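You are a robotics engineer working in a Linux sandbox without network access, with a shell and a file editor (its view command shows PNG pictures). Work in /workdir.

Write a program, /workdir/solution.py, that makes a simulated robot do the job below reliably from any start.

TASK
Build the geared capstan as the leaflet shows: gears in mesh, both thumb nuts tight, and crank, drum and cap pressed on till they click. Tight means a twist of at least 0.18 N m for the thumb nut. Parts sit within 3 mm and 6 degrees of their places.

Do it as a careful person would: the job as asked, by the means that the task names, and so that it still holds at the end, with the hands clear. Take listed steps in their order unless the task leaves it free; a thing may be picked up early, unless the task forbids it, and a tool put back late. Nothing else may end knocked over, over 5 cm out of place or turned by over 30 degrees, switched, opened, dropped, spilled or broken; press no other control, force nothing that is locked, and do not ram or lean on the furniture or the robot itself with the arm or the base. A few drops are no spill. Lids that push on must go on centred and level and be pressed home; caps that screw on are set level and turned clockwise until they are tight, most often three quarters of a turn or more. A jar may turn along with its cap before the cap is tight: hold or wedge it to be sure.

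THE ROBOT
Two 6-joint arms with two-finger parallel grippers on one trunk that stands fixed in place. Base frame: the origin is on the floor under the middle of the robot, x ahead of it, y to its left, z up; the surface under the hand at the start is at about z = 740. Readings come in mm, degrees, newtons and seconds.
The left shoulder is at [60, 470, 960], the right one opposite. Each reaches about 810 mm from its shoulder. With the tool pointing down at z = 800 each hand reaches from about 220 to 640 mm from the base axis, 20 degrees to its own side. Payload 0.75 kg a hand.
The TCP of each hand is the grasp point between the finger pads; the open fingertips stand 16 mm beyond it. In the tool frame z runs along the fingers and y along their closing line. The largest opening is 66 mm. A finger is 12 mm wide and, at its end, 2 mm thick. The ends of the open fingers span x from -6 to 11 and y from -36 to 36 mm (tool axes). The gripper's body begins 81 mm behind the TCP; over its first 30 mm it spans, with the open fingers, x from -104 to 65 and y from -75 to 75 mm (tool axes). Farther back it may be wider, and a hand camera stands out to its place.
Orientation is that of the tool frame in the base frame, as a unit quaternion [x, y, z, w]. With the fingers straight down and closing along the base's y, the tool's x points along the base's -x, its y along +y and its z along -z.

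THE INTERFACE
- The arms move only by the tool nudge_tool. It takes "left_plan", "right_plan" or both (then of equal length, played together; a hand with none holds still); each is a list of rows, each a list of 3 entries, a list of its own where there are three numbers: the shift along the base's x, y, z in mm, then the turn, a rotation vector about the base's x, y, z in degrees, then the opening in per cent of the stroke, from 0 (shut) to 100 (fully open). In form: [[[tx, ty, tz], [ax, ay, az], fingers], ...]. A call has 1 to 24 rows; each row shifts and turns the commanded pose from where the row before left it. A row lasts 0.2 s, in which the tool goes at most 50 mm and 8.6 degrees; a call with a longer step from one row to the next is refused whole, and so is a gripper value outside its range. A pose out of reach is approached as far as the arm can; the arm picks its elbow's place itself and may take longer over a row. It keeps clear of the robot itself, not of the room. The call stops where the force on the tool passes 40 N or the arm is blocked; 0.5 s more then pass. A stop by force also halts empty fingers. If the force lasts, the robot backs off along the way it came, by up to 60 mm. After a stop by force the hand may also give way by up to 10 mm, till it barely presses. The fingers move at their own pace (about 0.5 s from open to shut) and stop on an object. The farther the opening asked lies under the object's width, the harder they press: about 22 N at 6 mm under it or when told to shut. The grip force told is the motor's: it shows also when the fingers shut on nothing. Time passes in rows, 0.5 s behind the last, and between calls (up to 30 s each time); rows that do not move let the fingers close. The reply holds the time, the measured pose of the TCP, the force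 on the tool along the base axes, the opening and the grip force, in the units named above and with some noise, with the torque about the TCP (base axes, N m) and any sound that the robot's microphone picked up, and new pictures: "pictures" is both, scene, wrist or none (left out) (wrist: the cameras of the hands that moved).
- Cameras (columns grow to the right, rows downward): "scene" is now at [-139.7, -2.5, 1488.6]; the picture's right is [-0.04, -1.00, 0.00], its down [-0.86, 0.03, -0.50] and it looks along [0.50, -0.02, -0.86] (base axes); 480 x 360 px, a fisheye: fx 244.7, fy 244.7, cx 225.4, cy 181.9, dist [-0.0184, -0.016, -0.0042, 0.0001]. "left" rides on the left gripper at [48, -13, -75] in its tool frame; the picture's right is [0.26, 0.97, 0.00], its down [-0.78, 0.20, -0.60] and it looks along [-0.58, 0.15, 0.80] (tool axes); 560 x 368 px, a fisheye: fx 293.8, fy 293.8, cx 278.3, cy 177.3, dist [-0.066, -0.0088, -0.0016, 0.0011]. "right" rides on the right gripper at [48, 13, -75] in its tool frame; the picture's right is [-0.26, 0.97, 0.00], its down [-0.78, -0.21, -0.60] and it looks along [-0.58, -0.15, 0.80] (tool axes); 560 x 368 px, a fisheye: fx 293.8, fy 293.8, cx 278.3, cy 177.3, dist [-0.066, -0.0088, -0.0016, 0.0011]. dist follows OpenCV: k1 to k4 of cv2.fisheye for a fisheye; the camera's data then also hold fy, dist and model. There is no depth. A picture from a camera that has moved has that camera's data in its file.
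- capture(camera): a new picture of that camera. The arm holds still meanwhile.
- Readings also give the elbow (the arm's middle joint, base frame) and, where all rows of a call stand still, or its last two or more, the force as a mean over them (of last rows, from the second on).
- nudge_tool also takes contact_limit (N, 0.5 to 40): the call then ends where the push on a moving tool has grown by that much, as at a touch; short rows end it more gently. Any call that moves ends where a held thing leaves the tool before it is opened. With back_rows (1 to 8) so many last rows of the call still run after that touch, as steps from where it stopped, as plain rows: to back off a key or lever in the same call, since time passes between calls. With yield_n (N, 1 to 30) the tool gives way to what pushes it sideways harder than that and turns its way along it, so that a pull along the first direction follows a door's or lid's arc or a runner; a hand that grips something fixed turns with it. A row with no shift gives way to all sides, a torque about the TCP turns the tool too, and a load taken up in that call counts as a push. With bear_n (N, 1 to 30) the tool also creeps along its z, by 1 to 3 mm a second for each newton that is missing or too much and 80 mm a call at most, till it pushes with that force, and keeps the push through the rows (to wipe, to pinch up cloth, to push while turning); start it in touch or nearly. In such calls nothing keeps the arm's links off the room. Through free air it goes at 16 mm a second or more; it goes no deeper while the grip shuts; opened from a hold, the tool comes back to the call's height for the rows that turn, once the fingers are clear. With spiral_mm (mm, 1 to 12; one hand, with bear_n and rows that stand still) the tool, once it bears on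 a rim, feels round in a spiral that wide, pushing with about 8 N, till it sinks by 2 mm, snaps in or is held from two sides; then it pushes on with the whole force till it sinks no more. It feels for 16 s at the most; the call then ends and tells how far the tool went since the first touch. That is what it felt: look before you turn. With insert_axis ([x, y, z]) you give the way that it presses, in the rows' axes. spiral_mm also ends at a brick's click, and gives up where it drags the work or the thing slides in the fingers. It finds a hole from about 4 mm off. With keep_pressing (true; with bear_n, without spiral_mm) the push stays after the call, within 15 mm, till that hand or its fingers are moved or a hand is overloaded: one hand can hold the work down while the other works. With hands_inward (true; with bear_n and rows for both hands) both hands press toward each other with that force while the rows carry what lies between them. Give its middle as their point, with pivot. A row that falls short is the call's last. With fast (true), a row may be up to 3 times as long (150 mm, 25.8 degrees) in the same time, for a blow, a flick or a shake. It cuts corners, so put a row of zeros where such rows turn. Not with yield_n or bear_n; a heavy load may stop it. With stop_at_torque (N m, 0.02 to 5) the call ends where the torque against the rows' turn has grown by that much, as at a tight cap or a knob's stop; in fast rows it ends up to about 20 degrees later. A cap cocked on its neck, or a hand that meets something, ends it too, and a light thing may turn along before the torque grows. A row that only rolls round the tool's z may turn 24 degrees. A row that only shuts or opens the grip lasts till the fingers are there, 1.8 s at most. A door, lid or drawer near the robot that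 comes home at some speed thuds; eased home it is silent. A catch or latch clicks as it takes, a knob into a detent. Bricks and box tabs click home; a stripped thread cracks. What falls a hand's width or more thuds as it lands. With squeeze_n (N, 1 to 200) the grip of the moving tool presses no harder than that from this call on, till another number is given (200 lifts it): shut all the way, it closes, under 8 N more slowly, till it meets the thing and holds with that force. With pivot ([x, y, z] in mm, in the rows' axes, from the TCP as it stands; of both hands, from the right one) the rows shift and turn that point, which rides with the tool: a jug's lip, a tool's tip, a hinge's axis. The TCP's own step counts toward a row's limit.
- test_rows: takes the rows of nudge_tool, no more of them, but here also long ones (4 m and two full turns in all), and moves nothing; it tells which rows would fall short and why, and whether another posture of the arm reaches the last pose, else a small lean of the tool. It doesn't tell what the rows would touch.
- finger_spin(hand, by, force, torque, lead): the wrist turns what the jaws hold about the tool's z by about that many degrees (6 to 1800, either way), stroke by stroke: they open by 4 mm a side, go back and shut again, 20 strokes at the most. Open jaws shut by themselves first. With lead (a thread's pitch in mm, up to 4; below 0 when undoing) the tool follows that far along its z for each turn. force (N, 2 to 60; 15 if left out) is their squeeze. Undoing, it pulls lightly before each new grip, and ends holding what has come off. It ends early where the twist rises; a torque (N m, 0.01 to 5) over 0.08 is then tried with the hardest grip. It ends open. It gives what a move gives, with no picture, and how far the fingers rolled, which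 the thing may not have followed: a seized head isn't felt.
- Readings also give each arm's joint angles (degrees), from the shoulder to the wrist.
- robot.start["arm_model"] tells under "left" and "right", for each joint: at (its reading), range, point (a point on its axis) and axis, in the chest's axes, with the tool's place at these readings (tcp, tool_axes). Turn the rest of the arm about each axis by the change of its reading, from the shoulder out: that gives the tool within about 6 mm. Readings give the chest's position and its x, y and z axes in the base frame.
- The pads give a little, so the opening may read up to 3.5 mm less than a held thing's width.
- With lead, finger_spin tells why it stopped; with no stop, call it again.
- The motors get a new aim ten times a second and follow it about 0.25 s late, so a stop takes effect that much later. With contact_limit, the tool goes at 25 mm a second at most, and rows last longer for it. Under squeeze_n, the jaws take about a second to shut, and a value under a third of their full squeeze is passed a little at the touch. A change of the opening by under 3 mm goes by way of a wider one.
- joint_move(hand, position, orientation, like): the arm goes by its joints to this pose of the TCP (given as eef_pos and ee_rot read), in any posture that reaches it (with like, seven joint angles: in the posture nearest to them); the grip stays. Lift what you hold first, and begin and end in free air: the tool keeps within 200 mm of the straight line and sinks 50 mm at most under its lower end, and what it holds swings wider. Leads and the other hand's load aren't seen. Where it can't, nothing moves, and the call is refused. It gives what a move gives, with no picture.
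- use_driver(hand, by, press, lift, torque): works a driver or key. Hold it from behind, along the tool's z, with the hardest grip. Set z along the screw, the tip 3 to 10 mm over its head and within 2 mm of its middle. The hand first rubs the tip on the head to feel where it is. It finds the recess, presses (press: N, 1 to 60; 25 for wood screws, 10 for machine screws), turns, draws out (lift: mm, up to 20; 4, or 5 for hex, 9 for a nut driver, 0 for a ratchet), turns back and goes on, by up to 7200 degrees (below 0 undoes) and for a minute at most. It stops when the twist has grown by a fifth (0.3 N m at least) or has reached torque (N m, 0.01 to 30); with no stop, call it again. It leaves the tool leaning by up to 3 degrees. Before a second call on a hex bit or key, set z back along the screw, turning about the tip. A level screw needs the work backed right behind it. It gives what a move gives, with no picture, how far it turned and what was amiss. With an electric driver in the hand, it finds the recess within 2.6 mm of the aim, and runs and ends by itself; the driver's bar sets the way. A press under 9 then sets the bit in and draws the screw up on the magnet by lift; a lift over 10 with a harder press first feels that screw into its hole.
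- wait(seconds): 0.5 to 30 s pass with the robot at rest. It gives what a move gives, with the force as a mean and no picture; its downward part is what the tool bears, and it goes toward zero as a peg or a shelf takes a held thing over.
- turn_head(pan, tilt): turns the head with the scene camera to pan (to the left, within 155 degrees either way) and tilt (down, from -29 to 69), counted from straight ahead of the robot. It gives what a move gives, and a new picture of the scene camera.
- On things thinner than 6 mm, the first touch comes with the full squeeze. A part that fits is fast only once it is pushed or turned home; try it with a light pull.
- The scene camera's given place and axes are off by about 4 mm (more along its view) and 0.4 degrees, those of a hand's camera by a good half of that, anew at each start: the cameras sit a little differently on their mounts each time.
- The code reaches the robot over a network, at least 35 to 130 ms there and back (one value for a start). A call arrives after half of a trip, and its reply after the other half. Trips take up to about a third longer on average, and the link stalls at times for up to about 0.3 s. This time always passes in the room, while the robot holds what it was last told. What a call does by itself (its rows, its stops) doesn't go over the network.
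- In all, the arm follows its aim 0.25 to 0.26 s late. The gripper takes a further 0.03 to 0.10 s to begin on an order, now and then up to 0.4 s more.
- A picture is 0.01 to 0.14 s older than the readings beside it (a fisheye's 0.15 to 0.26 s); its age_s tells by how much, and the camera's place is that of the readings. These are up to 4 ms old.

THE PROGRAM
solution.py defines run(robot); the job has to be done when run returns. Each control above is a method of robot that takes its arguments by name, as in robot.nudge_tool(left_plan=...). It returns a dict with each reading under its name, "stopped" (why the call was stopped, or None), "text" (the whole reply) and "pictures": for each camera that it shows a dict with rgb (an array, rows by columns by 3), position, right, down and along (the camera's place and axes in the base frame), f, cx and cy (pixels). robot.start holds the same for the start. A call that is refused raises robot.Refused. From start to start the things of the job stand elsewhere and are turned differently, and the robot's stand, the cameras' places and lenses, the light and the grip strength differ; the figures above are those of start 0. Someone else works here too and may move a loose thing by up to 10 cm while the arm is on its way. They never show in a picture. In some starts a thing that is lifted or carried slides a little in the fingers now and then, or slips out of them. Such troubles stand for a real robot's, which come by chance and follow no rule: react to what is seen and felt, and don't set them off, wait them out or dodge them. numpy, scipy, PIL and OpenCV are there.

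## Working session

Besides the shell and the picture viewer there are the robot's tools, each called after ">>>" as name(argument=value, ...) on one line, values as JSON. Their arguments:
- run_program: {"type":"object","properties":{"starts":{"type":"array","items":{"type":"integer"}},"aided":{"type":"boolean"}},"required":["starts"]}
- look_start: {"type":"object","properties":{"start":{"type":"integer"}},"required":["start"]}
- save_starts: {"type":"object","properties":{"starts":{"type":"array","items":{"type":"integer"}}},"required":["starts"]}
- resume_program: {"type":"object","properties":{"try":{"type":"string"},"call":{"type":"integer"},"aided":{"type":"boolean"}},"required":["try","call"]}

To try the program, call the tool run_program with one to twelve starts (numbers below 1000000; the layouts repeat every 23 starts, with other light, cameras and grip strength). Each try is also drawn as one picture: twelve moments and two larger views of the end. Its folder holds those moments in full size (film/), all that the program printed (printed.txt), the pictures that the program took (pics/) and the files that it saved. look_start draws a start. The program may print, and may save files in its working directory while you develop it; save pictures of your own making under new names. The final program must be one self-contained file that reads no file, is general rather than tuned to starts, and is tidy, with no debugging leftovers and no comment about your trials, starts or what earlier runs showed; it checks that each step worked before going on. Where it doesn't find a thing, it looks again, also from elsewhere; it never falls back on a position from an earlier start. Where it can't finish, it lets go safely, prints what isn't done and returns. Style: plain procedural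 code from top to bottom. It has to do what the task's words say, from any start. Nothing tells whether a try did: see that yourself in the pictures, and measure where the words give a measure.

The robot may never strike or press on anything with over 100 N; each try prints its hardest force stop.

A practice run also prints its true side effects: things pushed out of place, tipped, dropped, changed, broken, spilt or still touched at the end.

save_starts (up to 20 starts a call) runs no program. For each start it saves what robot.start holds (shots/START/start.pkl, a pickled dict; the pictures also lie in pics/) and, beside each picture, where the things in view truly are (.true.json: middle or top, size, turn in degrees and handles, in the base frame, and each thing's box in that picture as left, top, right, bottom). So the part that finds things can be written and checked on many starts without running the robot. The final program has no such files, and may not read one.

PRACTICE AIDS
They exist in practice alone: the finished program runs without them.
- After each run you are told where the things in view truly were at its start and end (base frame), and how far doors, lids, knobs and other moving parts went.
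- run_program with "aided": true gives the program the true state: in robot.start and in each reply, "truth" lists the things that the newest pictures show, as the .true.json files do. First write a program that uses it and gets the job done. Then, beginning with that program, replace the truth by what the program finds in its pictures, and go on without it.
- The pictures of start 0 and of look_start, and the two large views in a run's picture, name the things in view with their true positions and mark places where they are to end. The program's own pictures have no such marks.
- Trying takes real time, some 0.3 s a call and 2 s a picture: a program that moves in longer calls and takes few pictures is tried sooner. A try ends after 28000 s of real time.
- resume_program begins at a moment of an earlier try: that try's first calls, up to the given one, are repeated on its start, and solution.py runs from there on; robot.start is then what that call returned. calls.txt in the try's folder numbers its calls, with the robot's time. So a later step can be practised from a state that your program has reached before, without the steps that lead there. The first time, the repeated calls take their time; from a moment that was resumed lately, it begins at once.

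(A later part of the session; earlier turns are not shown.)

View /workdir/dev/v.png

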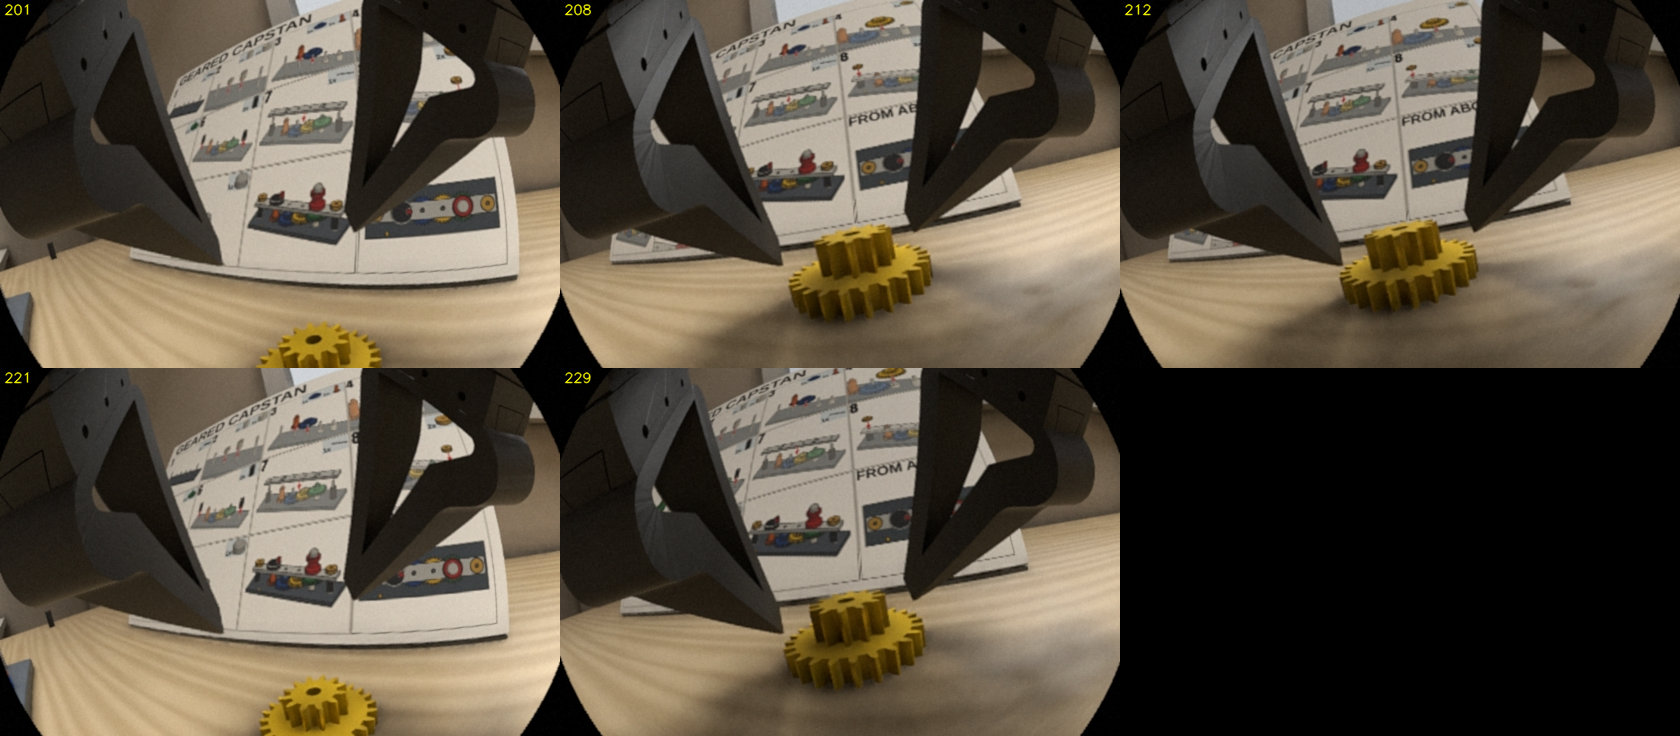

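```bash
cd /workdir && cat dev/tr.py dev/pv.py dev/rp.py dev/res.sh; cat src/10_head.py src/20_arm.py
```

```text
import sys
from dv import *
run, a, b = sys.argv[1], int(sys.argv[2]), int(sys.argv[3]); names = sys.argv[4:]
arm = new_arm('left', ST); arms = [arm, new_arm('right', ST)]
for t, r in load(run):
    if a <= r['n'] <= b and 'clock' in r:
        k = int('right_plan' in r['arguments']); arm = arms[k]; s = arm.name
        arm.error = r['arms'][k]['error']; read_arm(arm, r); T = true_tool(arm)
        th = [(x['name'][:8], [int(v) for v in x['centre']], int(x['yaw']), int(x['tilt'])) for x in r.get('truth') or [] if any(n in x['name'] for n in names) and length(x['centre'][:2] - T[:2, 3]) < 220]
        ar = {k[0] if k.endswith('plan') else k[:4]: (len(v) if k.endswith('plan') else v) for k, v in r['arguments'].items()}
        print(r['n'], ' '.join(f'{k}{v}' for k, v in ar.items()), 'tips', carry(T, [2.5, 0, 16]).round(1), 'hd %.0f tl %.1f' % (heading_of(T) / DEG, 180 - tilt_of(T) / DEG), 'w', r[s + '_width'], 'F', np.round(r[s + '_wrist_force']).astype(int), *th, (r['stopped'] or '')[:30])
import sys
from ld import *; from mont import mont
run = sys.argv[1]; ns = [int(a) for a in sys.argv[2:]]
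P = [(r['n'], bgr(p, c != 'scene')) for t, c, p, r in pics(run) if r['n'] in ns]
mont([p for n, p in P], 3 if len(P) != 4 else 2, 1, labels=[n for n, p in P])
from dv import *
import re, glob, os
def notes(run):
    N = {}
    for line in open(f'/workdir/runs/{run}/notes.txt'):
        m = re.match(r'\[(\d+)\] (.*)', line)
        if m: N.setdefault(int(m[1]), []).append(m[2])
    return N
class FakeRobot: start = ST
def jobs(run, test):
    """(job, view, notes, reply) as they stood when each hand picture came in"""
    N = notes(run); E = load(run)
    for t, r in E:
        for c, p in (r.get('pictures') or {}).items():
            if c == 'scene' or not test(t, ' ; '.join(N.get(r['n'], []))) or not r.get('things'): continue
            job = new_job(FakeRobot); job.note = lambda *a: None; job.table = np.ones(GRID.shape[:2], bool)
            for th, (name, frame, seat) in zip(job.things, r["things"]): th.name, th.frame, th.seat = name, frame, seat
            for arm, a in zip(job.arms, r['arms']):
                arm.error, arm.mount = a['error'], a['mount']; read_arm(arm, r)
                if a['held']:
                    arm.held = min((th for th in job.parts if th.name == a['held'] and th.frame is not None), key=lambda th: length(th.frame[:3, 3] - true_tool(arm)[:3, 3]))
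                    arm.grip = inverse(true_tool(arm)) @ arm.held.frame
            v = hand_view(job.arms[c == 'right'], p); v.n = r['n']; v.tag = t
            yield job, v, N.get(r['n'], []), r
def runs(*pats): return [os.path.basename(d) for p in pats for d in sorted(glob.glob('/workdir/runs/' + p))]
#!/bin/bash
# usage: res.sh run call [LAST]
cd /workdir; dev/build.sh dev/x_common.py dev/x_full.py
echo "RESUME='/workdir/runs/$1/state_$2.pkl'; LAST=${3:-99}" >> solution.py
"""Builds the geared capstan from its loose parts, in the order of the leaflet.

The left arm builds; the right arm brings over what the left cannot reach.  Things are found and
measured by fitting their outlines to the hand cameras' pictures, and the same fits calibrate
the arms, whose readings are some degrees off.  Lengths are in mm and angles in radians; a pose
is a 4 x 4 matrix in the base frame, and a thing's origin is the middle of its foot.
"""
import re
from itertools import product
from types import SimpleNamespace as Record

import cv2
import numpy as np
from scipy.optimize import least_squares
from scipy.spatial.transform import Rotation

DEG = np.pi / 180
TABLE = 740.0
UP = np.array([0.0, 0.0, 1.0])
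X_AXIS, Y_AXIS = np.eye(3)[:2]


class Trouble(Exception):
    """A step did not work out."""


def lost(part, reason):
    """Keeps only the place where a part was last known to be, and returns the trouble."""
    part.last_place, part.frame, part.seat = part.frame[:3, 3], None, None
    return Trouble(f"the {part.name} {reason}")


# ---------------------------------------------------------------- geometry

def turn(vector):
    """The rotation matrix of a rotation vector."""
    return cv2.Rodrigues(np.asarray(vector, float))[0]


def turn_vector(matrix):
    return Rotation.from_matrix(matrix).as_rotvec()


def pose(position=(0, 0, 0), rotation=np.eye(3)):
    result = np.eye(4)
    result[:3, :3], result[:3, 3] = rotation, position
    return result


def on_table(x, y, yaw=0.0):
    return pose((x, y, TABLE), turn(yaw * UP))


def inverse(frame):
    return pose(-frame[:3, :3].T @ frame[:3, 3], frame[:3, :3].T)


def carry(frame, points):
    """Points given in a frame, in the frame's parent."""
    return np.asarray(points, float) @ frame[:3, :3].T + frame[:3, 3]


def nudged(frame, step):
    """The frame shifted by step[:3] and turned about its origin by step[3:]."""
    return pose(frame[:3, 3] + step[:3], turn(step[3:6]) @ frame[:3, :3])


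def raised(frame, height):
    return pose(frame[:3, 3] + height * UP, frame[:3, :3])


def step_between(start, end):
    return np.r_[end[:3, 3] - start[:3, 3], turn_vector(end[:3, :3] @ start[:3, :3].T)]


def yaw_of(frame):
    return np.arctan2(frame[1, 0], frame[0, 0])


def upright_on_table(frame):
    return on_table(*frame[:2, 3], yaw_of(frame))


def tilt_of(frame):
    return np.arccos(np.clip(frame[2, 2], -1, 1))


def wrapped(angle, period=2 * np.pi):
    return (angle + period / 2) % period - period / 2


def length(vectors):
    return np.linalg.norm(vectors, axis=-1)


def unit(vectors):
    return vectors / (length(vectors)[..., None] + 1e-12)


def outward(angles):
    """Level unit vectors at these angles."""
    angles = np.asarray(angles, float)
    return np.stack([np.cos(angles), np.sin(angles), np.zeros_like(angles)], -1)


def tool_axes(yaw, lean=0.0):
    """Fingers down, the camera behind them looking along yaw, the tips leaning ahead."""
    return turn(yaw * UP) @ turn((np.pi - lean) * Y_AXIS)


# ---------------------------------------------------------------- the arms

UPPER_ARM, FOREARM, HAND = 305.85, 300.0, 199.8
FULL_OPENING = 66.0
# The wrist's pitch is kept well off zero, where its other two joints would flip over.
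JOINT_LOW = np.array([-172, -85, -5, -60, 14, -170]) * DEG
JOINT_HIGH = np.array([172, 80.2, 160, 60, 122, 170]) * DEG
STIFFNESS = np.array([43, 265, 227, 10, 37, 10]) * 1000.0  # N mm for each radian of lag
# An arm's errors: six joint offsets, the sag of shoulder, elbow and wrist, a shift of its base.
ERROR_MEAN = np.r_[np.zeros(6), 0.7 * DEG, 0, 0, 0, 0, 0]
ERROR_SPREAD = np.r_[np.array([2, 2, 2, 3.5, 3, 3, 0.4, 0.5, 0.3]) * DEG, 5, 5, 6]


def new_arm(name, start):
    side = 1 if name == "left" else -1
    model = start["arm_model"][name]
    camera_axes = np.array([[0.2561 * side, -0.776, -0.5764],
                            [0.9666, 0.2056 * side, 0.1526 * side],
                            [0.0, -0.5962, 0.8028]])
    arm = Record(name=name, side=side, error=ERROR_MEAN.copy(), held=None, grip=None,
                 shoulder=np.round(np.add(model["point"][1], start["chest position"]), -1),
                 mount=pose((47.8, -12.8 * side, -74.8),
                            Rotation.from_matrix(camera_axes).as_matrix()),
                 mounts=[], opening=FULL_OPENING)
    arm.mount_as_built = arm.mount
    read_arm(arm, start)
    arm.lag = 0.3 * droop(arm.joints)
    return arm


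def read_arm(arm, reply):
    reading = pose(reply[arm.name + "_eef_pos"],
                   Rotation.from_quat(reply[arm.name + "_ee_rot"]).as_matrix())
    arm.joints = joints_for(arm, reading)
    arm.width = reply[arm.name + "_width"]
    if arm.held:
        arm.held.frame = true_tool(arm) @ arm.grip


def chain(arm, joints):
    """The tool's pose, and a point and the axis of each joint."""
    rotation, axes, frames = np.eye(3), [], []
    for angle, axis in zip(joints, (UP, Y_AXIS, Y_AXIS, UP, Y_AXIS, UP)):
        axes.append(rotation @ axis)
        rotation = rotation @ turn(angle * axis)
        frames.append(rotation)
    elbow = arm.shoulder + UPPER_ARM * frames[1][:, 2]
    wrist = elbow + FOREARM * frames[2][:, 2]
    points = np.array([arm.shoulder, arm.shoulder, elbow, wrist, wrist, wrist])
    return pose(wrist + HAND * rotation[:, 2], rotation), points, np.array(axes)


def joints_for(arm, tool):
    """Joint angles, elbow up, for a tool pose; the arm is stretched if that is too far."""
    wrist = tool[:3, 3] - HAND * tool[:3, 2] - arm.shoulder
    cosine = (wrist @ wrist - UPPER_ARM ** 2 - FOREARM ** 2) / (2 * UPPER_ARM * FOREARM)
    bend = np.arccos(np.clip(cosine, -1, 1))
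    waist = np.arctan2(wrist[1], wrist[0])
    lift = (np.arctan2(length(wrist[:2]), wrist[2])
            - np.arctan2(FOREARM * np.sin(bend), UPPER_ARM + FOREARM * cosine))
    rest = (turn(waist * UP) @ turn((lift + bend) * Y_AXIS)).T @ tool[:3, :3]
    twist = wrapped(np.arctan2(rest[1, 2], rest[0, 2]), np.pi)
    rest = turn(-twist * UP) @ rest
    return np.array([waist, lift, bend, twist, np.arctan2(rest[0, 2], rest[2, 2]),
                     np.arctan2(rest[1, 0], rest[1, 1])])


def offset_terms(joints):
    """How each joint's true angle depends on the first nine errors."""
    upper = np.sin(joints[1])
    fore = np.sin(joints[1] + joints[2])
    hand = np.sin(joints[1] + joints[2] + joints[4])
    terms = np.eye(6, 9)
    terms[1, 6], terms[2, 7], terms[4, 8] = 0.7 * upper + 0.4 * fore, fore, hand
    return terms


def true_tool(arm, joints=None):
    """Where the tool truly is at these joint readings."""
    joints = arm.joints if joints is None else joints
    tool = chain(arm, joints + offset_terms(joints) @ arm.error[:9])[0]
    tool[:3, 3] += arm.error[9:]
    return tool


def readings_for(arm, tool):
    """The joint readings at which the tool truly has this pose."""
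    joints = joints_for(arm, pose(tool[:3, 3] - arm.error[9:], tool[:3, :3]))
    return joints - offset_terms(joints - arm.error[:6]) @ arm.error[:9]


def reaches(arm, tool, least_bend=18 * DEG):
    joints = readings_for(arm, tool)
    return (np.all(joints > JOINT_LOW) and np.all(joints < JOINT_HIGH)
            and min(joints[2], joints[2] + arm.error[2]) > least_bend)


def joint_effects(points, axes, about):
    """Shift of a point on the tool, and the tool's turn, for each joint's turn."""
    return np.vstack([np.cross(axes, about - points).T, axes.T])


def droop(joints):
    """How far gravity pulls each joint from its command."""
    upper, fore, hand = np.sin(np.cumsum(joints[[1, 2, 4]]))
    return np.array([0, 1.05 * upper + 0.6 * fore, 0.6 * fore, 0, 0.3 * hand, 0]) * DEG


def friction_band(joints):
    """How far each joint's command must lead before the joint follows."""
    return np.array([0.3, 0.32, 0.28, 0.16, 0.2, 0.36]) * DEG + np.abs(droop(joints)) / 3


# ---------------------------------------------------------------- motion

def call(job, control, **arguments):
    """Uses one of the robot's controls and takes in its readings."""
    try:
        reply = getattr(job.robot, control)(**arguments)
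    except job.robot.Refused as refusal:
        raise Trouble(f"the robot refused {control}: {refusal}") from refusal
    if "clock" in reply:
        for arm in job.arms:
            read_arm(arm, reply)
    job.sounds += re.findall("snap|pop", reply.get("heard", ""))
    job.log(control, arguments, reply)
    return reply


def row(arm, step=np.zeros(6)):
    return [step[:3].tolist(), (step[3:] / DEG).tolist(), 100 * arm.opening / FULL_OPENING]


def play(job, arm, rows, **options):
    """Plays the rows, in as many calls as they need, up to a stop."""
    for first in range(0, len(rows), 24):
        reply = call(job, "nudge_tool", **{arm.name + "_plan": rows[first:first + 24]}, **options)
        if reply["stopped"]:
            break
    return reply


def steer(job, arm, path, touching=False, push=np.zeros(6), **options):
    """Moves through a list of joint readings, leading each joint by its friction and the push.

    The lag is how far the command is ahead of the joints.  In free air, most of what they miss
    is put down to the model and made up for from then on; in touch, it is what presses.
    """
    last, lag, rows = arm.joints, arm.lag, []
    command = chain(arm, last + lag - droop(last))[0]
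    for joints in path:
        band = friction_band(joints)
        lag = np.clip(lag + (joints - last) * band / (0.03 * DEG), -band, band)
        lag = np.where(push > 0, band + push, lag)
        aim = chain(arm, joints + lag - droop(joints))[0]
        step = step_between(command, aim)
        share = max(length(step[:3]) / 45, length(step[3:]) / (8.4 * DEG))
        count = int(share / (3 if options.get("fast") else 1)) + 1
        rows += [row(arm, step / count)] * count
        command, last = aim, joints
    reply = play(job, arm, rows, **options)
    arm.lag = lag + (last - arm.joints) * (1 if touching else 0.3)
    if reply["stopped"]:
        arm.lag = np.zeros(6)
    if arm.held and arm.width < GRIPS[arm.held.name][0] - 8:
        part, arm.held = arm.held, None
        raise lost(part, "has slipped out of the fingers")
    if reply["stopped"] and not touching:
        raise Trouble(f"the {arm.name} arm was stopped: {reply['stopped']}")
    return reply


def line(arm, start, end, stride):
    """Joint readings along a straight line between two true poses."""
    step = step_between(start, end)
    count = int(max(length(step[:3]) / stride, length(step[3:]) / (7.5 * DEG))) + 1
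    return [readings_for(arm, nudged(start, step * (index + 1) / count)) for index in range(count)]


def move(job, arm, goal, stride=25, **options):
    return steer(job, arm, line(arm, true_tool(arm), goal, stride), **options)


def settle(job, arm, goal, point=(0, 0, 0), within=(1, 1, 0.9)):
    """Works a point of the tool to its place in the goal, to about (aside, up, degrees)."""
    for slack in (1, 1, 1, 1.2, 1.5, 1.8, 2, 2):
        tool = true_tool(arm)
        miss = np.r_[carry(goal, point) - carry(tool, point), step_between(tool, goal)[3:]]
        if np.all([length(miss[:2]), abs(miss[2]), length(miss[3:]) / DEG]
                  < np.multiply(slack, within)):
            return
        _, points, axes = chain(arm, arm.joints + arm.error[:6])
        effects = joint_effects(points, axes, carry(tool, point))
        weights = np.r_[np.array([1, 1, 0.5]) / 0.3, np.full(3, 2 / (within[2] * DEG))]
        step = np.linalg.solve(effects, miss)
        free = np.abs(step) > np.r_[0.02, 0.02, 0.04, np.full(3, 0.4 * within[2])] * DEG
        step = np.zeros(6)
        step[free] = np.linalg.lstsq(effects[:, free] * weights[:, None], miss * weights)[0]
        steer(job, arm, [arm.joints + step])


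def bear(job, arm, goal, force, aside=(0, 0), rock=0.0, twist=0.0):
    """Presses down at a pose by shoulder and elbow alone, which keeps the hand upright.

    The wrist shifts the fingertips aside, and rocks and twists them so that nothing sticks.
    """
    tool, points, axes = chain(arm, arm.joints + arm.error[:6])
    effects = joint_effects(points, axes, carry(tool, [0, 0, 25]))
    joints = readings_for(arm, goal)
    joints[3:5] += np.linalg.solve(effects[:2, 3:5], aside)
    phases = np.linspace(0, 2 * np.pi, 11 if rock or twist else 3)[1:]
    path = np.tile(joints, (len(phases), 1))
    path[:, 4] += rock / length(effects[:2, 4]) * np.sin(2 * phases)
    path[:, 5] += twist * np.sin(phases)
    push = -force * effects[2] / STIFFNESS * [0, 1, 1, 0, 0, 0]
    return steer(job, arm, path, touching=True, push=push)


def set_opening(job, arm, opening, **options):
    arm.opening = float(np.clip(opening, 0, FULL_OPENING))
    return play(job, arm, [row(arm)] * 2, **options)
```

```bash
cd /workdir && cat src/40_sight.py src/50_calibrate.py
```

```text
# ---------------------------------------------------------------- pictures

# A finger in the tool frame, y counted from its pad: convex pieces, and edges that stand out.
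FINGER = [np.array(corners) for corners in (
    [[7, 0, 16], [-1.7, 0, 16], [8.2, 2.3, 16], [-1.7, 2.3, 16], [20.3, 28.3, -44.3],
     [8, 2, -39.3], [-26, 6.9, -51.3], [-26, 28, -51.3], [17, 5, -49.3]],
    [[x, y, z] for y in (8.4, 23) for x, z in ((24.8, -61.7), (29.6, -59.7), (31.6, -54.9),
                                                (29.6, -50.1), (24.8, -48.1), (8, -44.3))],
    [[-26, 6.9, -51.3], [-26, 28, -51.3], [26.2, 8.4, -59.3], [26.2, 23, -59.3],
     [26.2, 8.4, -84], [26.2, 23, -84], [-26, 26.7, -74.3], [-26, 23, -74.3]])]
FINGER_EDGES = [((6.37, 0.27, 16.15), (-1.73, 0.18, 16.0), 0.2, 0.8),
                ((-1.73, 0.18, 16.0), (-26.04, 6.93, -51.3), 0.05, 0.8),
                ((20.26, 28.27, -44.3), (8.2, 2.29, 15.7), 0.5, 0.9)]


def new_view(picture, frame):
    """A picture from a camera with this pose; blind marks the pixels that show nothing."""
    image = cv2.GaussianBlur(picture["rgb"].astype(np.float32), (0, 0), 0.7)
    middle = np.array([picture["cx"], picture["cy"]])
    rows, columns = np.indices(image.shape[:2])
    blind = np.hypot(columns - middle[0], rows - middle[1]) > 0.95 * picture["f"]
    blind[:3] = blind[-3:] = blind[:, :3] = blind[:, -3:] = True
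    return Record(image=image, frame=frame, focal=picture["f"], middle=middle, blind=blind,
                  bending=np.r_[picture["dist"][::-1], 1])


def hand_view(arm, picture):
    view = new_view(picture, true_tool(arm) @ arm.mount)
    view.arm, view.joints, view.rim = arm, arm.joints, view.blind
    view.gap = max(arm.width, 0)
    mask_fingers(view)
    return view


def mask_fingers(view):
    mask = np.zeros(view.rim.shape, np.uint8)
    for piece, side in product(FINGER, (-1, 1)):
        points = carry(inverse(view.arm.mount), (piece + [0, view.gap / 2, 0]) * [1, side, 1])
        points[:, 2] = np.maximum(points[:, 2], 0.5)
        flat = (points[:, :2] / points[:, 2:]).astype(np.float32)
        hull = points[cv2.convexHull(flat, returnPoints=False)[:, 0]]
        border = np.linspace(hull, np.roll(hull, -1, axis=0), 8, endpoint=False, axis=1)
        fill(mask, through_lens(view, border.reshape(-1, 3)), 1)
    view.blind = view.rim | (cv2.dilate(mask, np.ones((7, 7), np.uint8)) > 0)


def through_lens(view, points):
    off_axis = np.hypot(points[..., 0], points[..., 1]) + 1e-9
    angle = np.arctan2(off_axis, points[..., 2])
    bent = np.polyval(view.bending, np.minimum(angle, 1.3) ** 2) * angle
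    return points[..., :2] * (view.focal * bent / off_axis)[..., None] + view.middle


def project(view, points):
    return through_lens(view, (points - view.frame[:3, 3]) @ view.frame[:3, :3])


def at_height(view, pixels, height):
    """Where the rays of these pixels meet a level plane; far off if they do not."""
    flat = (np.asarray(pixels, float) - view.middle) / view.focal
    angle = bent = length(flat)
    for _ in range(6):
        angle = bent / np.polyval(view.bending, np.minimum(angle, 1.3) ** 2)
    rays = np.concatenate([unit(flat) * np.sin(angle)[..., None], np.cos(angle)[..., None]], -1)
    rays = rays @ view.frame[:3, :3].T
    eye = view.frame[:3, 3]
    return eye + rays * ((height - eye[2]) / np.minimum(rays[..., 2:], -1e-3))


def fill(canvas, pixels, value):
    cv2.fillPoly(canvas, [np.round(pixels * 8).astype(np.int32)], value, cv2.LINE_8, 3)


def pick(layer, pixels):
    """A layer's values at the nearest pixels."""
    columns, rows = np.moveaxis(np.round(pixels).astype(int), -1, 0)
    return layer[np.clip(rows, 0, layer.shape[0] - 1), np.clip(columns, 0, layer.shape[1] - 1)]


def height_map(view, things):
    """For each pixel, the height at which its ray first meets one of the things."""
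    rings = []
    for thing in things:
        for piece in SHAPES[thing.name]:
            points = carry(thing.frame, piece.rings)
            rings += zip(points[..., 2].mean(axis=1), project(view, points))
    heights = np.full(view.blind.shape, -np.inf, np.float32)
    for height, pixels in sorted(rings, key=lambda ring: ring[0]):
        if height < view.frame[2, 3]:
            fill(heights, pixels, height)
    return heights


def edge_pixels(view, points, vectors):
    """Pixels, outward normals and lengths of edges in the picture."""
    pixels = project(view, points)
    along = (project(view, points + 0.1 * vectors) - pixels) * 10
    return pixels, unit(along[:, ::-1] * [-1, 1]), length(along)


def seen_from(view, frame):
    return Record(**{**vars(view), "frame": frame})


def outline(view, thing, cover=None):
    """The thing's edges that show, in its own frame; cover is the height map of the others."""
    local = seen_from(view, inverse(thing.frame) @ view.frame)
    points, vectors = silhouette(SHAPES[thing.name], local.frame[:3, 3])
    pixels, normals, lengths = edge_pixels(local, points, vectors)
    own = height_map(local, [Record(name=thing.name, frame=pose())])
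    free = (lengths > 0.05) & (pick(own, pixels + 2 * normals) < points[:, 2] + 0.5)
    if cover is not None:
        free &= (np.maximum(pick(cover, pixels + 2 * normals), pick(cover, pixels - 2 * normals))
                 < carry(thing.frame, points)[:, 2] + 1.5)
    return points[free], vectors[free]


def finger_outline(gap):
    points, vectors = [], []
    for (start, end, first, last), side in product(FINGER_EDGES, (-1, 1)):
        start, end = (np.array([start, end]) + [0, gap / 2, 0]) * [1, side, 1]
        count = int(length(end - start) * (last - first) / 1.5)
        points.append(start + np.linspace(first, last, count)[:, None] * (end - start))
        vectors.append(np.tile(1.5 * side * unit(end - start), (count, 1)))
    return np.vstack(points), np.vstack(vectors)


# ---------------------------------------------------------------- fitting outlines

def find_edges(view, pixels, normals, window, contrast=None):
    """How far along each normal the clearest edge lies, and how clear it is from 0 to 1."""
    steps = np.arange(-window - 1.5, window + 1.6, 0.5)
    colours = 0
    for aside in (-0.7, 0.7):
        start = pixels + aside * normals[:, ::-1] * [-1, 1]
        where = (start[:, None] + normals[:, None] * steps[:, None]).astype(np.float32)
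        colours = colours + cv2.remap(view.image, where, None, cv2.INTER_LINEAR,
                                      borderMode=cv2.BORDER_REPLICATE) / 2
    slopes = (colours[:, 4:] - colours[:, :-4]) / 2
    slopes = length(slopes) if contrast is None else slopes @ contrast
    before, here, after = slopes[:, :-2], slopes[:, 1:-1], slopes[:, 2:]
    offsets = steps[3:-3] + 0.25 * (before - after) / np.minimum(before - 2 * here + after, -1e-6)
    clearness = np.clip(1 - 4 / np.maximum(here, 1e-6), 0, 1) * (here >= np.maximum(before, after))
    merit = clearness * here / (1 + (steps[3:-3] / window) ** 2)
    best = np.arange(len(pixels)), merit.argmax(axis=1)
    return np.where(clearness[best] > 0, offsets[best], 0), clearness[best]


def pixel_effects(view, points, normals, origin):
    """How each edge moves along its normal as the thing shifts, and turns about the origin."""
    pixels = project(view, points)
    shifts = np.stack([np.sum((project(view, points + 0.01 * axis) - pixels) * normals, 1) * 100
                       for axis in np.eye(3)], 1)
    return np.hstack([shifts, np.cross(points - origin, shifts)])


def fit_edges(view, frame, edges_at, expected, covariance, windows, blind, contrast=None):
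    """Draws a frame's edges onto those of the picture, with a prior about the expected frame.

    A seventh unknown is how much the picture swells the outline.  The result tells the frame,
    the share of the edges in sight that was found (also in the worse of the frame's two level
    directions), their length, and the picture's evidence.
    """
    prior = np.diag(np.r_[np.zeros(6), 1 / 0.25 ** 2])
    prior[:6, :6] = np.linalg.inv(covariance)
    swell = 0.0
    for window in windows:
        points, vectors = edges_at(frame)
        pixels, normals, lengths = edge_pixels(seen_from(view, inverse(frame) @ view.frame),
                                               points, vectors)
        free = ~(pick(blind, pixels + 2 * normals) | pick(blind, pixels - 2 * normals))
        if free.sum() < 6:
            return Record(frame=frame, found=0.0, least_found=0.0, extent=0.0)
        points, pixels, normals, lengths = points[free], pixels[free], normals[free], lengths[free]
        offsets, clearness = find_edges(view, pixels, normals, window, contrast)
        seen = pixels + offsets[:, None] * normals
        worth = clearness * ~pick(blind, seen) * np.minimum(lengths, 6) / 6 / 0.35 ** 2
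        for tolerance in np.maximum(np.array([0.5, 0.3, 0.2, 0.2]) * window, 0.5):
            spots = carry(frame, points)
            misses = np.sum((seen - project(view, spots)) * normals, 1) - swell
            effects = np.c_[pixel_effects(view, spots, normals, frame[:3, 3]), np.ones(len(seen))]
            weighted = effects.T * worth / (1 + (misses / tolerance) ** 2) ** 2
            evidence, pull = weighted @ effects, weighted @ misses
            step = np.linalg.solve(evidence + prior,
                                   pull - prior @ np.r_[step_between(expected, frame), swell])
            frame, swell = nudged(frame, step), swell + step[6]
    hits = (np.abs(misses) < 0.9) & (clearness > 0.2)
    facing = lengths[:, None] * unit(effects[:, :3] @ frame[:3, :2]) ** 2
    return Record(frame=frame, found=np.average(hits, weights=lengths), extent=lengths.sum(),
                  least_found=np.min(hits @ facing / (facing.sum(axis=0) + 5)),
                  evidence=evidence[:6, :6])


def edge_layers(view, blur):
    """For eight directions, how much each pixel looks like an edge with that normal."""
    image = cv2.GaussianBlur(view.image, (0, 0), blur)
    right, down = (cv2.Sobel(image, cv2.CV_32F, *order, scale=(1 + blur) / 12)
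                   for order in ((1, 0), (0, 1)))
    whole = np.sum(right ** 2 + down ** 2, -1)
    layers = []
    for across, up, _ in outward(np.arange(8) * np.pi / 8):
        part = np.sum((float(across) * right + float(up) * down) ** 2, -1)
        layers.append((part / (whole + 1e-3)) ** 3 * part / (part + 60))
    layers = np.stack(layers, -1)
    layers[view.blind] = 0.25
    return layers


def level_shifts(reach, stride):
    ticks = np.arange(-(reach // stride), reach // stride + 1) * stride
    return np.array([(x, y, 0) for x in ticks for y in ticks if np.hypot(x, y) <= reach])


def search(view, thing, layers, reach, stride, turns=(0,), cover=None):
    """The score and pose of the thing, shifted and turned so that it meets the most edges."""
    shifts, best = level_shifts(reach, stride), (-1, thing.frame)
    for angle in turns:
        frame = nudged(thing.frame, np.r_[0, 0, 0, angle * UP])
        points, vectors = outline(view, Record(name=thing.name, frame=frame), cover)
        if len(points) < 6:
            continue
        points = carry(frame, points)
        _, normals, lengths = edge_pixels(view, points, vectors @ frame[:3, :3].T)
        chosen = np.searchsorted(np.cumsum(lengths), np.linspace(0, lengths.sum(), 82)[1:-1])
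        heading = np.round(np.arctan2(*normals[chosen].T[::-1]) * 8 / np.pi).astype(int) % 8
        values = pick(layers, project(view, points[chosen] + shifts[:, None]))
        scores = values[:, np.arange(len(chosen)), heading].mean(axis=1)
        if scores.max() > best[0]:
            best = scores.max(), nudged(frame, np.r_[shifts[scores.argmax()], 0, 0, 0])
    return best


# ---------------------------------------------------------------- calibration

PLATE_CONTRAST = np.array([1, 0, -0.4])
# Views of the plate: the hand's yaw, lean ahead and lean aside, and the camera's height.
PLATE_VIEWS = [(0, 0, 0, 270), (45, 10, 12, 230), (0, 25, 0, 190), (-45, 10, -12, 230),
               (-70, 0, 0, 200), (-20, 0, 0, 190), (30, 0, 0, 190)]


def look(job, arm):
    reply = play(job, arm, [row(arm)], pictures="wrist")
    return hand_view(arm, reply["pictures"][arm.name])


def spread(shift, rotation):
    return np.diag(np.r_[np.broadcast_to(shift, 3), np.broadcast_to(rotation, 3) * DEG] ** 2)


def camera_doubt(view, frame, shift, rotation):
    """The covariance that doubt about the camera's pose gives to a frame in its picture."""
    lever = np.eye(6)
    lever[:3, 3:] = np.cross(np.eye(3), frame[:3, 3] - view.frame[:3, 3]).T
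    return lever @ spread(shift, rotation) @ lever.T


def fit_thing(view, thing, covariance, windows, cover=None, expected=None, contrast=None):
    return fit_edges(view, thing.frame,
                     lambda frame: outline(view, Record(name=thing.name, frame=frame), cover),
                     thing.frame if expected is None else expected,
                     covariance, windows, view.blind, contrast)


def calibrate_mount(view):
    """Finds where the camera sits on its hand, from the open fingers in its picture."""
    arm, edges = view.arm, finger_outline(view.gap)
    tool = true_tool(arm, view.joints)
    fit = fit_edges(view, tool, lambda _: edges, tool, spread(3, 0.3), (14, 8, 4, 2), view.rim,
                    np.full(3, 0.6))
    if fit.found > 0.8:
        arm.mounts.append(step_between(arm.mount_as_built, inverse(fit.frame) @ view.frame))
        arm.mount = nudged(arm.mount_as_built, np.median(arm.mounts, axis=0))
        view.frame = tool @ arm.mount
        mask_fingers(view)


def fit_plate_from_afar(view, plate):
    """Fits the plate to a picture whose camera may be far from where it is thought to be."""
    doubt = camera_doubt(view, plate.frame, 12, 4)
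    layers, fits = edge_layers(view, 3), []
    for rise in (0, 18, -18):
        guess = Record(name=plate.name, frame=raised(plate.frame, rise))
        guess.frame = search(view, guess, layers, 64, 4, np.arange(-12, 13, 3) * DEG)[1]
        guess.frame = fit_thing(view, guess, doubt, (30, 20, 12, 6, 3), expected=plate.frame,
                                contrast=PLATE_CONTRAST).frame
        fits.append(fit_thing(view, guess, doubt, (2, 1.5), expected=plate.frame))
        if fits[-1].found > 0.8:
            break
    return max(fits, key=lambda fit: fit.found)


def solve_errors(job, sightings, first_guess):
    """Sets the arms' errors and the plate's place so that all sightings agree."""
    def misses(unknowns):
        job.plate.frame = on_table(*unknowns[:3])
        rows = [(unknowns[:3] - first_guess) / [6, 6, 1.5 * DEG]]
        for arm, error in zip(job.arms, unknowns[3:].reshape(2, -1)):
            arm.error = error
            rows.append((error - ERROR_MEAN) / ERROR_SPREAD)
        for view, seen, weights in sightings:
            plate = true_tool(view.arm, view.joints) @ view.arm.mount @ seen
            miss = weights @ step_between(job.plate.frame, plate)
            rows.append(miss / (1 + miss @ miss / 20) ** 0.4)
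        return np.concatenate(rows)

    start = np.r_[job.plate.frame[:2, 3], yaw_of(job.plate.frame),
                  np.ravel([arm.error for arm in job.arms])]
    misses(least_squares(misses, start, x_scale=np.r_[6, 6, DEG, ERROR_SPREAD, ERROR_SPREAD],
                         ftol=1e-4).x)


def viewpoint(arm, target, yaw, ahead, aside, height):
    """A tool pose that shows the target just below the fingertips, leaning as far as need be."""
    bearing = np.arctan2(*(target - arm.shoulder)[1::-1])
    for lean in np.arange(ahead, 60 * DEG, 4 * DEG):
        axes = turn(bearing * UP) @ turn(aside * X_AXIS - lean * Y_AXIS) @ tool_axes(yaw)
        sight = axes @ [-0.33, 0.08 * arm.side, 0.94]
        tool = pose(target + sight * height / sight[2] - axes @ arm.mount[:3, 3], axes)
        if sight[2] < -0.4 and reaches(arm, tool, 35 * DEG):
            return tool
    return None


def calibrate(job):
    """Works out each arm's errors from pictures of the plate taken in different postures."""
    sightings, first_guess = [], np.r_[job.plate.frame[:2, 3], yaw_of(job.plate.frame)]
    for arm in job.arms:
        count = 0
        for yaw, ahead, aside, height in PLATE_VIEWS + PLATE_VIEWS[::-1]:
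            goal = viewpoint(arm, job.plate.frame[:3, 3], arm.side * yaw * DEG, ahead * DEG,
                             arm.side * aside * DEG, height + 30 * (count == 0))
            if goal is None or count == len(PLATE_VIEWS):
                continue
            travel(job, arm, goal)
            view = look(job, arm)
            calibrate_mount(view)
            arm.sample = view
            fit = fit_plate_from_afar(view, job.plate)
            job.note("cal", arm.name, yaw, ahead, aside, "found", fit.found, fit.extent, "miss", step_between(job.plate.frame, fit.frame) / np.r_[1, 1, 1, DEG, DEG, DEG])
            if fit.found > 0.6 and fit.extent > 250:
                doubt = (np.linalg.inv(fit.evidence + np.linalg.inv(spread(30, 10))) * 2
                         + camera_doubt(view, fit.frame, 0.4, 0.12))
                sightings.append((view, inverse(view.frame) @ fit.frame,
                                  np.linalg.cholesky(np.linalg.inv(doubt)).T))
                solve_errors(job, sightings, first_guess)
                count += 1
        if count < 3:
            raise Trouble(f"the {arm.name} hand's camera does not find the bedplate")
        park(job, arm)
    for view, _, _ in sightings:
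        view.frame = true_tool(view.arm, view.joints) @ view.arm.mount
    return [view for view, _, _ in sightings]
```

```bash
cd /workdir && cat src/80_build.py src/90_main.py src/75_plate.py
```

```text
# ---------------------------------------------------------------- building

# The leaflet's steps: the part, its pin's y towards the crank end, the pin's tip and the seat.
STEPS = [("short spacer", -18, 52.3, 12), ("long spacer", -54, 47.3, 12),
         ("pinion", 54, 47.3, 12), ("blue gear", 18, 52.3, 12),
         ("yellow gear", -18, 52.3, 23), ("output gear", -54, 47.3, 34),
         ("pillar", 100, 69.5, 12), ("pillar", -100, 69.5, 12), ("bridge bar", 0, 69.5, 46),
         ("thumb nut", 100, 69.5, 55), ("thumb nut", -100, 69.5, 55),
         ("crank", 54, 64.8, 57), ("drum", -54, 64.8, 57), ("cap", -54, 103, 96)]
PRESSED = "crank", "drum", "cap"
ALONG_PINS = -90 * DEG  # the hand's heading on the plate, its fingers across the row of pins
THREAD, PITCH = 6.0, 1.0
FULL_THREAD = THREAD / PITCH * 2 * np.pi


def over_pin(job, step, height):
    """The tool pose that holds the builder's part on its pin's line."""
    arm, foot = job.builder, np.array([0, step.y, height])
    tool = holding_at(arm, foot, ALONG_PINS)
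    if step.name == "bridge bar":
        tool = pose(foot, turn(-wrapped(yaw_of(tool @ arm.grip), np.pi) * UP)) @ pose(-foot) @ tool
    return job.plate.frame @ tool


def held_foot(job, step):
    """Where the held part's foot is from the foot of its pin."""
    return on_plate(job, job.builder.held.frame)[:3, 3] - [0, step.y, 0]


def clicked(job):
    """Whether this step's part has been heard to click home, and has not popped off since."""
    return job.sounds[-1:] == ["snap"]


def check_over_plate(job):
    """Measures the held part and the plate in one picture."""
    measure_plate(job, check_grip(job, job.builder))


def line_up(job, step):
    """Brings the held part just over its pin."""
    arm = job.builder
    travel(job, arm, over_pin(job, step, step.tip + 22))
    check_over_plate(job)
    goal = over_pin(job, step, step.tip + 2.5)
    move(job, arm, goal, 5)
    settle(job, arm, goal, arm.grip[:3, 3], (1, 1.5, 0.4 if step.name == "bridge bar" else 0.9))


def seek_pin(job, step):
    """Feels for the pin with the held part, bearing lightly, until the part has sunk on it."""
    arm, goal = job.builder, over_pin(job, step, step.tip - 0.5)
    aside, force = np.zeros(2), 3.5
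    across = unit(np.cross(UP, goal[:3, 3] - arm.shoulder))[:2]
    for index, offset in enumerate((0, 0, 0, 0, 1.2, 1.2, -1.2, -1.2, 2.4, 2.4, -2.4, -2.4)):
        rock = min(2.5 * index, 3 + abs(offset))
        r = bear(job, arm, goal, force, aside + 2 * offset * across, rock)
        height = held_foot(job, step)[2]
        tell(job, arm, r, "seek")
        if height < step.tip - 2.5 or clicked(job):
            return
        force = min(force + 1, 6)
        if height > step.tip - 1:
            aside += 0.7 * ((goal @ arm.grip)[:2, 3] + offset * across - arm.held.frame[:2, 3])
    raise Trouble(f"the {step.name} does not find its pin")


def slide_down(job, step, seat):
    """Guides the held part down its pin, rocking and twisting it where it sticks."""
    arm, foot, stuck = job.builder, held_foot(job, step), 0
    start = nudged(over_pin(job, step, 0), np.r_[job.plate.frame[:3, :2] @ foot[:2], 0, 0, 0])
    height = foot[2]
    while height > seat + 1 and stuck < (6 if height > seat + 3 else 1):
        aim = max(height - (2 if stuck else 9), seat)
        r = bear(job, arm, raised(start, aim), 3 + stuck, rock=2.0 * (stuck > 0),
                 twist=4 * DEG * stuck)
        tell(job, arm, r, "slide")
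        before, height = height, held_foot(job, step)[2]
        stuck = stuck + 1 if before - height < 1.5 else 0
    if height > seat + 3:
        raise Trouble(f"the {step.name} does not go down to its seat")


def press_home(job, step):
    """Presses the held part harder and harder until it has clicked."""
    arm = job.builder
    for force in (6, 8, 11, 14):
        if length(held_foot(job, step)[:2]) > 5:
            raise Trouble(f"the {step.name} has missed its peg")
        r = bear(job, arm, raised(true_tool(arm), -0.5), force, rock=0 if clicked(job) else 1.5)
        tell(job, arm, r, "press")
        if clicked(job):
            return
    raise Trouble(f"the {step.name} does not click")


def around_nut(job, step, heading, tips):
    """The tool pose with the nut between the pads and the fingertips this far above its foot."""
    axes = tool_axes(heading)
    foot = step.seat + THREAD * max(1 - step.turned / FULL_THREAD, 0)
    return job.plate.frame @ pose([0, step.y, foot + tips] - axes @ [step.pad, 0, 16], axes)


def roll(job, step, angle, tips=5.5, **options):
    """Rolls the hand clockwise about the stud."""
    arm, stride = job.builder, (24 if options.get("fast") else 8) * DEG
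    angles = np.linspace(0, angle, int(np.ceil(abs(angle) / stride - 1e-6)) + 1)[1:]
    headings = heading_of(on_plate(job, true_tool(arm))) - angles
    path = [readings_for(arm, around_nut(job, step, heading, tips)) for heading in headings]
    return steer(job, arm, path, touching=True, **options)


def regrip_nut(job, step):
    """Opens, rolls the wrist back, centres the hand on the stud by sight and shuts again.

    A nut that runs free is taken on the wrist's axis, so that it does not shove the plate about;
    near its seat it is taken in the middle of the pads, so that it does not roll off them.
    """
    arm = job.builder
    step.pad = 0.3 if step.turned < FULL_THREAD - 270 * DEG else PAD_X
    set_opening(job, arm, 50)
    roll(job, step, -95 * DEG - arm.joints[5], fast=True)
    measure_plate(job, look(job, arm))
    goal = around_nut(job, step, heading_of(on_plate(job, true_tool(arm))), 5.5)
    settle(job, arm, goal, (step.pad, 0, 10), (1, 1.5, 1.5))
    set_opening(job, arm, 0)
    if abs(arm.width + 1 - GRIPS[step.name][0]) > 3:
        raise Trouble("the fingers have missed the thumb nut")


def stroke(job, step, angle, **options):
    """Turns the gripped nut, and tells whether its twist has stopped the hand."""
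    arm = job.builder
    before = arm.joints[5]
    reply = roll(job, step, angle, **options)
    step.turned += arm.joints[5] - before
    job.note("stroke", step.turned / DEG, (arm.joints[5] - before) / DEG, reply["left_moment"], reply["left_wrist_force"], arm.width, carry(inverse(job.plate.frame) @ true_tool(arm), [PAD_X, 0, 16]), (reply["stopped"] or "")[:60], [(t['yaw'], t['centre'][2]) for t in reply.get('truth') or [] if t['name'] == 'thumb nut' and length(t['centre'][:2] - true_tool(arm)[:2, 3]) < 30])
    return bool(reply["stopped"])


def start_nut(job, step):
    """Sets the held nut on its stud and gives it a first turn, so that the thread takes."""
    slide_down(job, step, step.seat + THREAD)
    check_over_plate(job)
    miss = held_foot(job, step) - (step.seat + THREAD) * UP
    job.note("nut on", held_foot(job, step), tilt_of(job.builder.held.frame) / DEG)
    if length(miss) > 3.5 or tilt_of(job.builder.held.frame) > 15 * DEG:
        raise Trouble("the thumb nut is not level on its stud")
    stroke(job, step, 60 * DEG, tips=2, stop_at_torque=0.17)


def screw_down(job, step):
    """Turns the nut down its stud until its twist has stopped two strokes, then nips it up.

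    The pads bite best once on each of the rim's twelve facets, so no stroke is shorter than one.
    """
    arm, nut, stops = job.builder, job.builder.held, 0
    if not step.turned:
        start_nut(job, step)
    arm.held, nut.seat = None, pose((0, step.y, step.seat + THREAD / 2))
    for _ in range(26):
        regrip_nut(job, step)
        left = FULL_THREAD - step.turned
        stopped = stroke(job, step, np.clip(left + 45 * DEG, 40 * DEG, 184 * DEG),
                         stop_at_torque=0.17 if left > 184 * DEG else 0.14)
        stops = stops + 1 if stopped and step.turned > FULL_THREAD - 90 * DEG else 0
        if stops == 2:
            break
    else:
        raise Trouble("the thumb nut does not get tight")
    for _ in range(2):
        regrip_nut(job, step)
        stroke(job, step, 40 * DEG, stop_at_torque=0.22)


def look_at_pin(job, part, step):
    """Looks from above whether the part is on its pin, and notes how it sits there."""
    arm = job.builder
    seated = Record(name=part.name, frame=job.plate.frame @ pose((0, step.y, step.seat)))
    goal = above(arm, grasp_pose(seated, yaw_of(job.plate.frame) + ALONG_PINS, 0))
    if length(step_between(goal, true_tool(arm))[:3]) > 15:
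        arm.opening = opening_for(part)
        travel(job, arm, goal)
    view = look(job, arm)
    measure_plate(job, view)
    part.seat = measure_on_pin(job, view, part, step)
    if part.seat is not None:
        part.seat = pose((0, step.y, part.seat[2, 3]), turn(yaw_of(part.seat) * UP))
        put_plate(job, job.plate.frame)
    return part.seat is not None


def mount(job, part, step):
    """Puts a part on its pin unless it is on it, drives it home, lets go and checks it."""
    arm = job.builder
    if part.seat is None:
        pick_up(job, arm, part)
        line_up(job, step)
        seek_pin(job, step)
    else:
        set_opening(job, arm, opening_for(part))
        close_on(job, arm, part, grasp_for(job, arm, part, near=true_tool(arm)))
        part.seat = None
    if part.name == "thumb nut":
        screw_down(job, step)
    elif part.name in PRESSED:
        press_home(job, step)
    else:
        slide_down(job, step, step.seat)
    part.seat = pose((0, step.y, step.seat), turn(yaw_of(on_plate(job, part.frame)) * UP))
    let_go(job, arm)
    if not look_at_pin(job, part, step):
        raise lost(part, "is not seen on its pin")
    if part.seat[2, 3] > step.seat + 3.5:
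        raise Trouble(f"the {part.name} sits too high")
    if part.name in PRESSED and not clicked(job):
        raise Trouble(f"the {part.name} has popped off again")
    part.seat[2, 3] = step.seat


# ---------------------------------------------------------------- the job

def new_job(robot):
    """A thing's name is that of its present shape, and differs from its kind once it has fallen."""
    plate, leaflet, *parts = things = [
        Record(kind=name, name=name, frame=None, seat=None, last_place=None)
        for name in ("bedplate", "leaflet", *(step[0] for step in STEPS))]
    arms = [new_arm(name, robot.start) for name in ("left", "right")]
    return Record(robot=robot, arms=arms, builder=arms[0], plate=plate, leaflet=leaflet,
                  parts=parts, things=things, clutter=np.zeros(GRID.shape[:2]), sounds=[],
                  surveyed=False)


def free_hands(job):
    """Lifts both hands off whatever they touch, and puts down what they hold."""
    for arm in job.arms:
        if not arm.held and arm.opening < 1:
            set_opening(job, arm, max(arm.width + 13, 45))
        if true_tool(arm)[2, 3] < TABLE + 130:
            move(job, arm, above(arm, true_tool(arm), 60), 8, touching=True)
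    for arm in job.arms:
        if arm.held:
            set_down(job, arm)


def persist(job, work, *arguments):
    """Does a piece of work, and begins it anew with free hands where something goes amiss."""
    for attempt in range(10):
        try:
            if attempt:
                free_hands(job)
            return work(job, attempt > 0, *arguments)
        except Trouble as trouble:
            print(f"Setback: {trouble}.")
            job.note("SETBACK", trouble)
            last = trouble
    raise last


def get_ready(job, again):
    """Finds the plate, calibrates the arms on it, finds the parts and draws the plate near."""
    if not job.surveyed:
        for arm in job.arms:
            move(job, arm, rest_pose(arm), 35)
        read_scene(job)
        views = calibrate(job)
        study_fixtures(job, views)
        survey(job, job.plate.frame[:3, 3], 490, [sort_colours(job, view) for view in views])
        job.surveyed = True
        job.mark()
    elif again:
        find_plate(job)
    draw_plate_near(job)


def next_part(job, kind):
    """The loose part of this kind that is handiest for the builder."""
    loose = [part for part in job.parts if part.kind == kind and part.seat is None]
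    return min(loose, key=lambda part: distance_from(job.builder.shoulder, part))


def do_step(job, again, part, step):
    """Fetches a part and mounts it; after a setback, looks first where things have got to."""
    if again:
        find_plate(job)
        place = part.last_place if part.frame is None else part.frame[:3, 3]
        pin = carry(job.plate.frame, [0, step.y, 0])
        if place is not None and length((place - pin)[:2]) < 40:
            if not look_at_pin(job, part, step):
                part.last_place, part.frame = place, None
    if part.seat is None:
        if part.frame is None:
            find(job, part)
        bring(job, part)
    mount(job, part, step)


def fit_part(job, name, y, tip, seat):
    step = Record(name=name, y=job.crank_end * y, tip=tip, seat=seat, turned=0.0, pad=PAD_X)
    job.sounds = []
    persist(job, do_step, next_part(job, name), step)


def run(robot):
    job, to_do = new_job(robot), list(STEPS)
    try:
        persist(job, get_ready)
        while to_do:
            fit_part(job, *to_do[0])
            to_do.pop(0)
        print("The capstan is built.")
    except Trouble as trouble:
        print(f"Giving up: {trouble}. Not fitted: {', '.join(step[0] for step in to_do)}.")
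    try:
        free_hands(job)
        for arm in job.arms:
            park(job, arm)
    except Trouble as trouble:
        print(f"The hands could not be drawn back: {trouble}.")


# ---------------------------------------------------------------- drawing the plate into reach

def find_plate(job):
    """Looks at the plate from above, and from the head as well if it is not where it was."""
    arm = job.builder
    make_way(job, arm)
    arm.opening = FULL_OPENING
    for yaw in (30, 0, -50):
        goal = viewpoint(arm, job.plate.frame[:3, 3], yaw * DEG, 0, 0, 230)
        if goal is not None:
            travel(job, arm, goal)
            view, before = look(job, arm), job.plate.frame
            for slack in (2, 10, 4):
                fit = fit_plate(job, view, slack)
                put_plate(job, upright_on_table(fit.frame))
                if fit.least_found > 0.65 and slack < 5:
                    return
            put_plate(job, before)
        park(job, arm)
        spot_plate(job)
    raise Trouble("the bedplate is not to be found")


def far_stud(job):
    """The stud that is farther from the builder, turned so that its y points along the plate."""
    ends = job.plate.frame @ [pose((0, -100, 0)), pose((0, 100, 0), turn(np.pi * UP))]
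    far = max(ends, key=lambda end: length(end[:3, 3] - job.builder.shoulder))
    return Record(name="stud", frame=far)


def dragged(stud, shift):
    """About where the plate ends when this stud is pulled by a level shift."""
    frame = stud.frame @ pose((0, 100, 0))
    for _ in range(10):
        aside, along, _ = frame[:3, :3].T @ shift / 10
        frame = frame @ pose((0.36 * aside, along, 0), turn(aside / 156 * UP))
    return frame


def plan_drag(job):
    """The pull on the far stud that lets the builder stand upright over it; None if it can now."""
    arm, stud = job.builder, far_stud(job)
    excess = length((stud.frame[:3, 3] - arm.shoulder)[:2]) - 572
    if excess < 14:
        return None
    inward = np.arctan2(*(arm.shoulder - stud.frame[:3, 3])[1::-1])
    columns, options = obstacles(job, job.plate), []
    for angle in np.arange(-40, 41, 5) * DEG:
        shift = outward(inward + angle) * min(excess, 62) / np.cos(angle)
        end = dragged(stud, shift)
        moved = step_between(dragged(stud, 0 * shift), end)
        room = clearance(carry(end, skin(job.plate)), columns)
        cost = (2 * max(10 - room, 0) + 0.1 * length(shift)
                + 5 * max(length(moved[:2]) - 40, 0) + 5 * max(abs(moved[5]) / DEG - 22, 0))
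        options.append((cost, shift))
    job.note("drag", *min(options, key=lambda option: option[0]))
    return min(options, key=lambda option: option[0])[1]


def clear_way(job, shift):
    """Moves the loose parts that the plate would run into."""
    way = [column for share in (0.5, 1.1) for column in
           columns_of(Record(name="bedplate", frame=dragged(far_stud(job), share * shift)))]
    for part in job.parts:
        if part.frame is not None and clearance(carry(part.frame, skin(part)), np.array(way)) < 5:
            job.note("in the way", part.name)
            move_part(job, part, way)


def drag_plate(job, shift):
    arm = job.builder
    make_way(job, arm)
    arm.opening = opening_for(far_stud(job))
    travel(job, arm, above(arm, grasp_for(job, arm, far_stud(job), MOST_LEAN)))
    measure_plate(job, look(job, arm))
    stud = far_stud(job)
    tool = grasp_for(job, arm, stud, MOST_LEAN, true_tool(arm))
    move(job, arm, tool, 10)
    settle(job, arm, tool, within=(1.5, 2, 2))
    set_opening(job, arm, 0)
    start = true_tool(arm)
    goal = aim = nudged(start, np.r_[shift, 0, 0, 0])
    for _ in range(6):
        move(job, arm, aim, 6, touching=True)
        miss = step_between(true_tool(arm), goal)[:3]
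        short = miss @ unit(shift)
        job.note("dragging", miss, arm.width)
        if short < 4 and length(miss[:2]) < 14:
            break
        aim = nudged(aim, np.r_[0.4 * (miss + short * unit(shift)), 0, 0, 0])
    move(job, arm, true_tool(arm))
    end = dragged(stud, step_between(start, true_tool(arm))[:3] * [1, 1, 0])
    put_plate(job, end @ inverse(dragged(stud, 0 * shift)) @ job.plate.frame)
    let_go(job, arm)


def draw_plate_near(job):
    """Slides the bare plate by its far stud until the builder reaches all of its pins."""
    for _ in range(4):
        shift = plan_drag(job)
        if shift is None:
            return
        clear_way(job, shift)
        drag_plate(job, shift)
        find_plate(job)
    raise Trouble("the bedplate stays out of reach")
```

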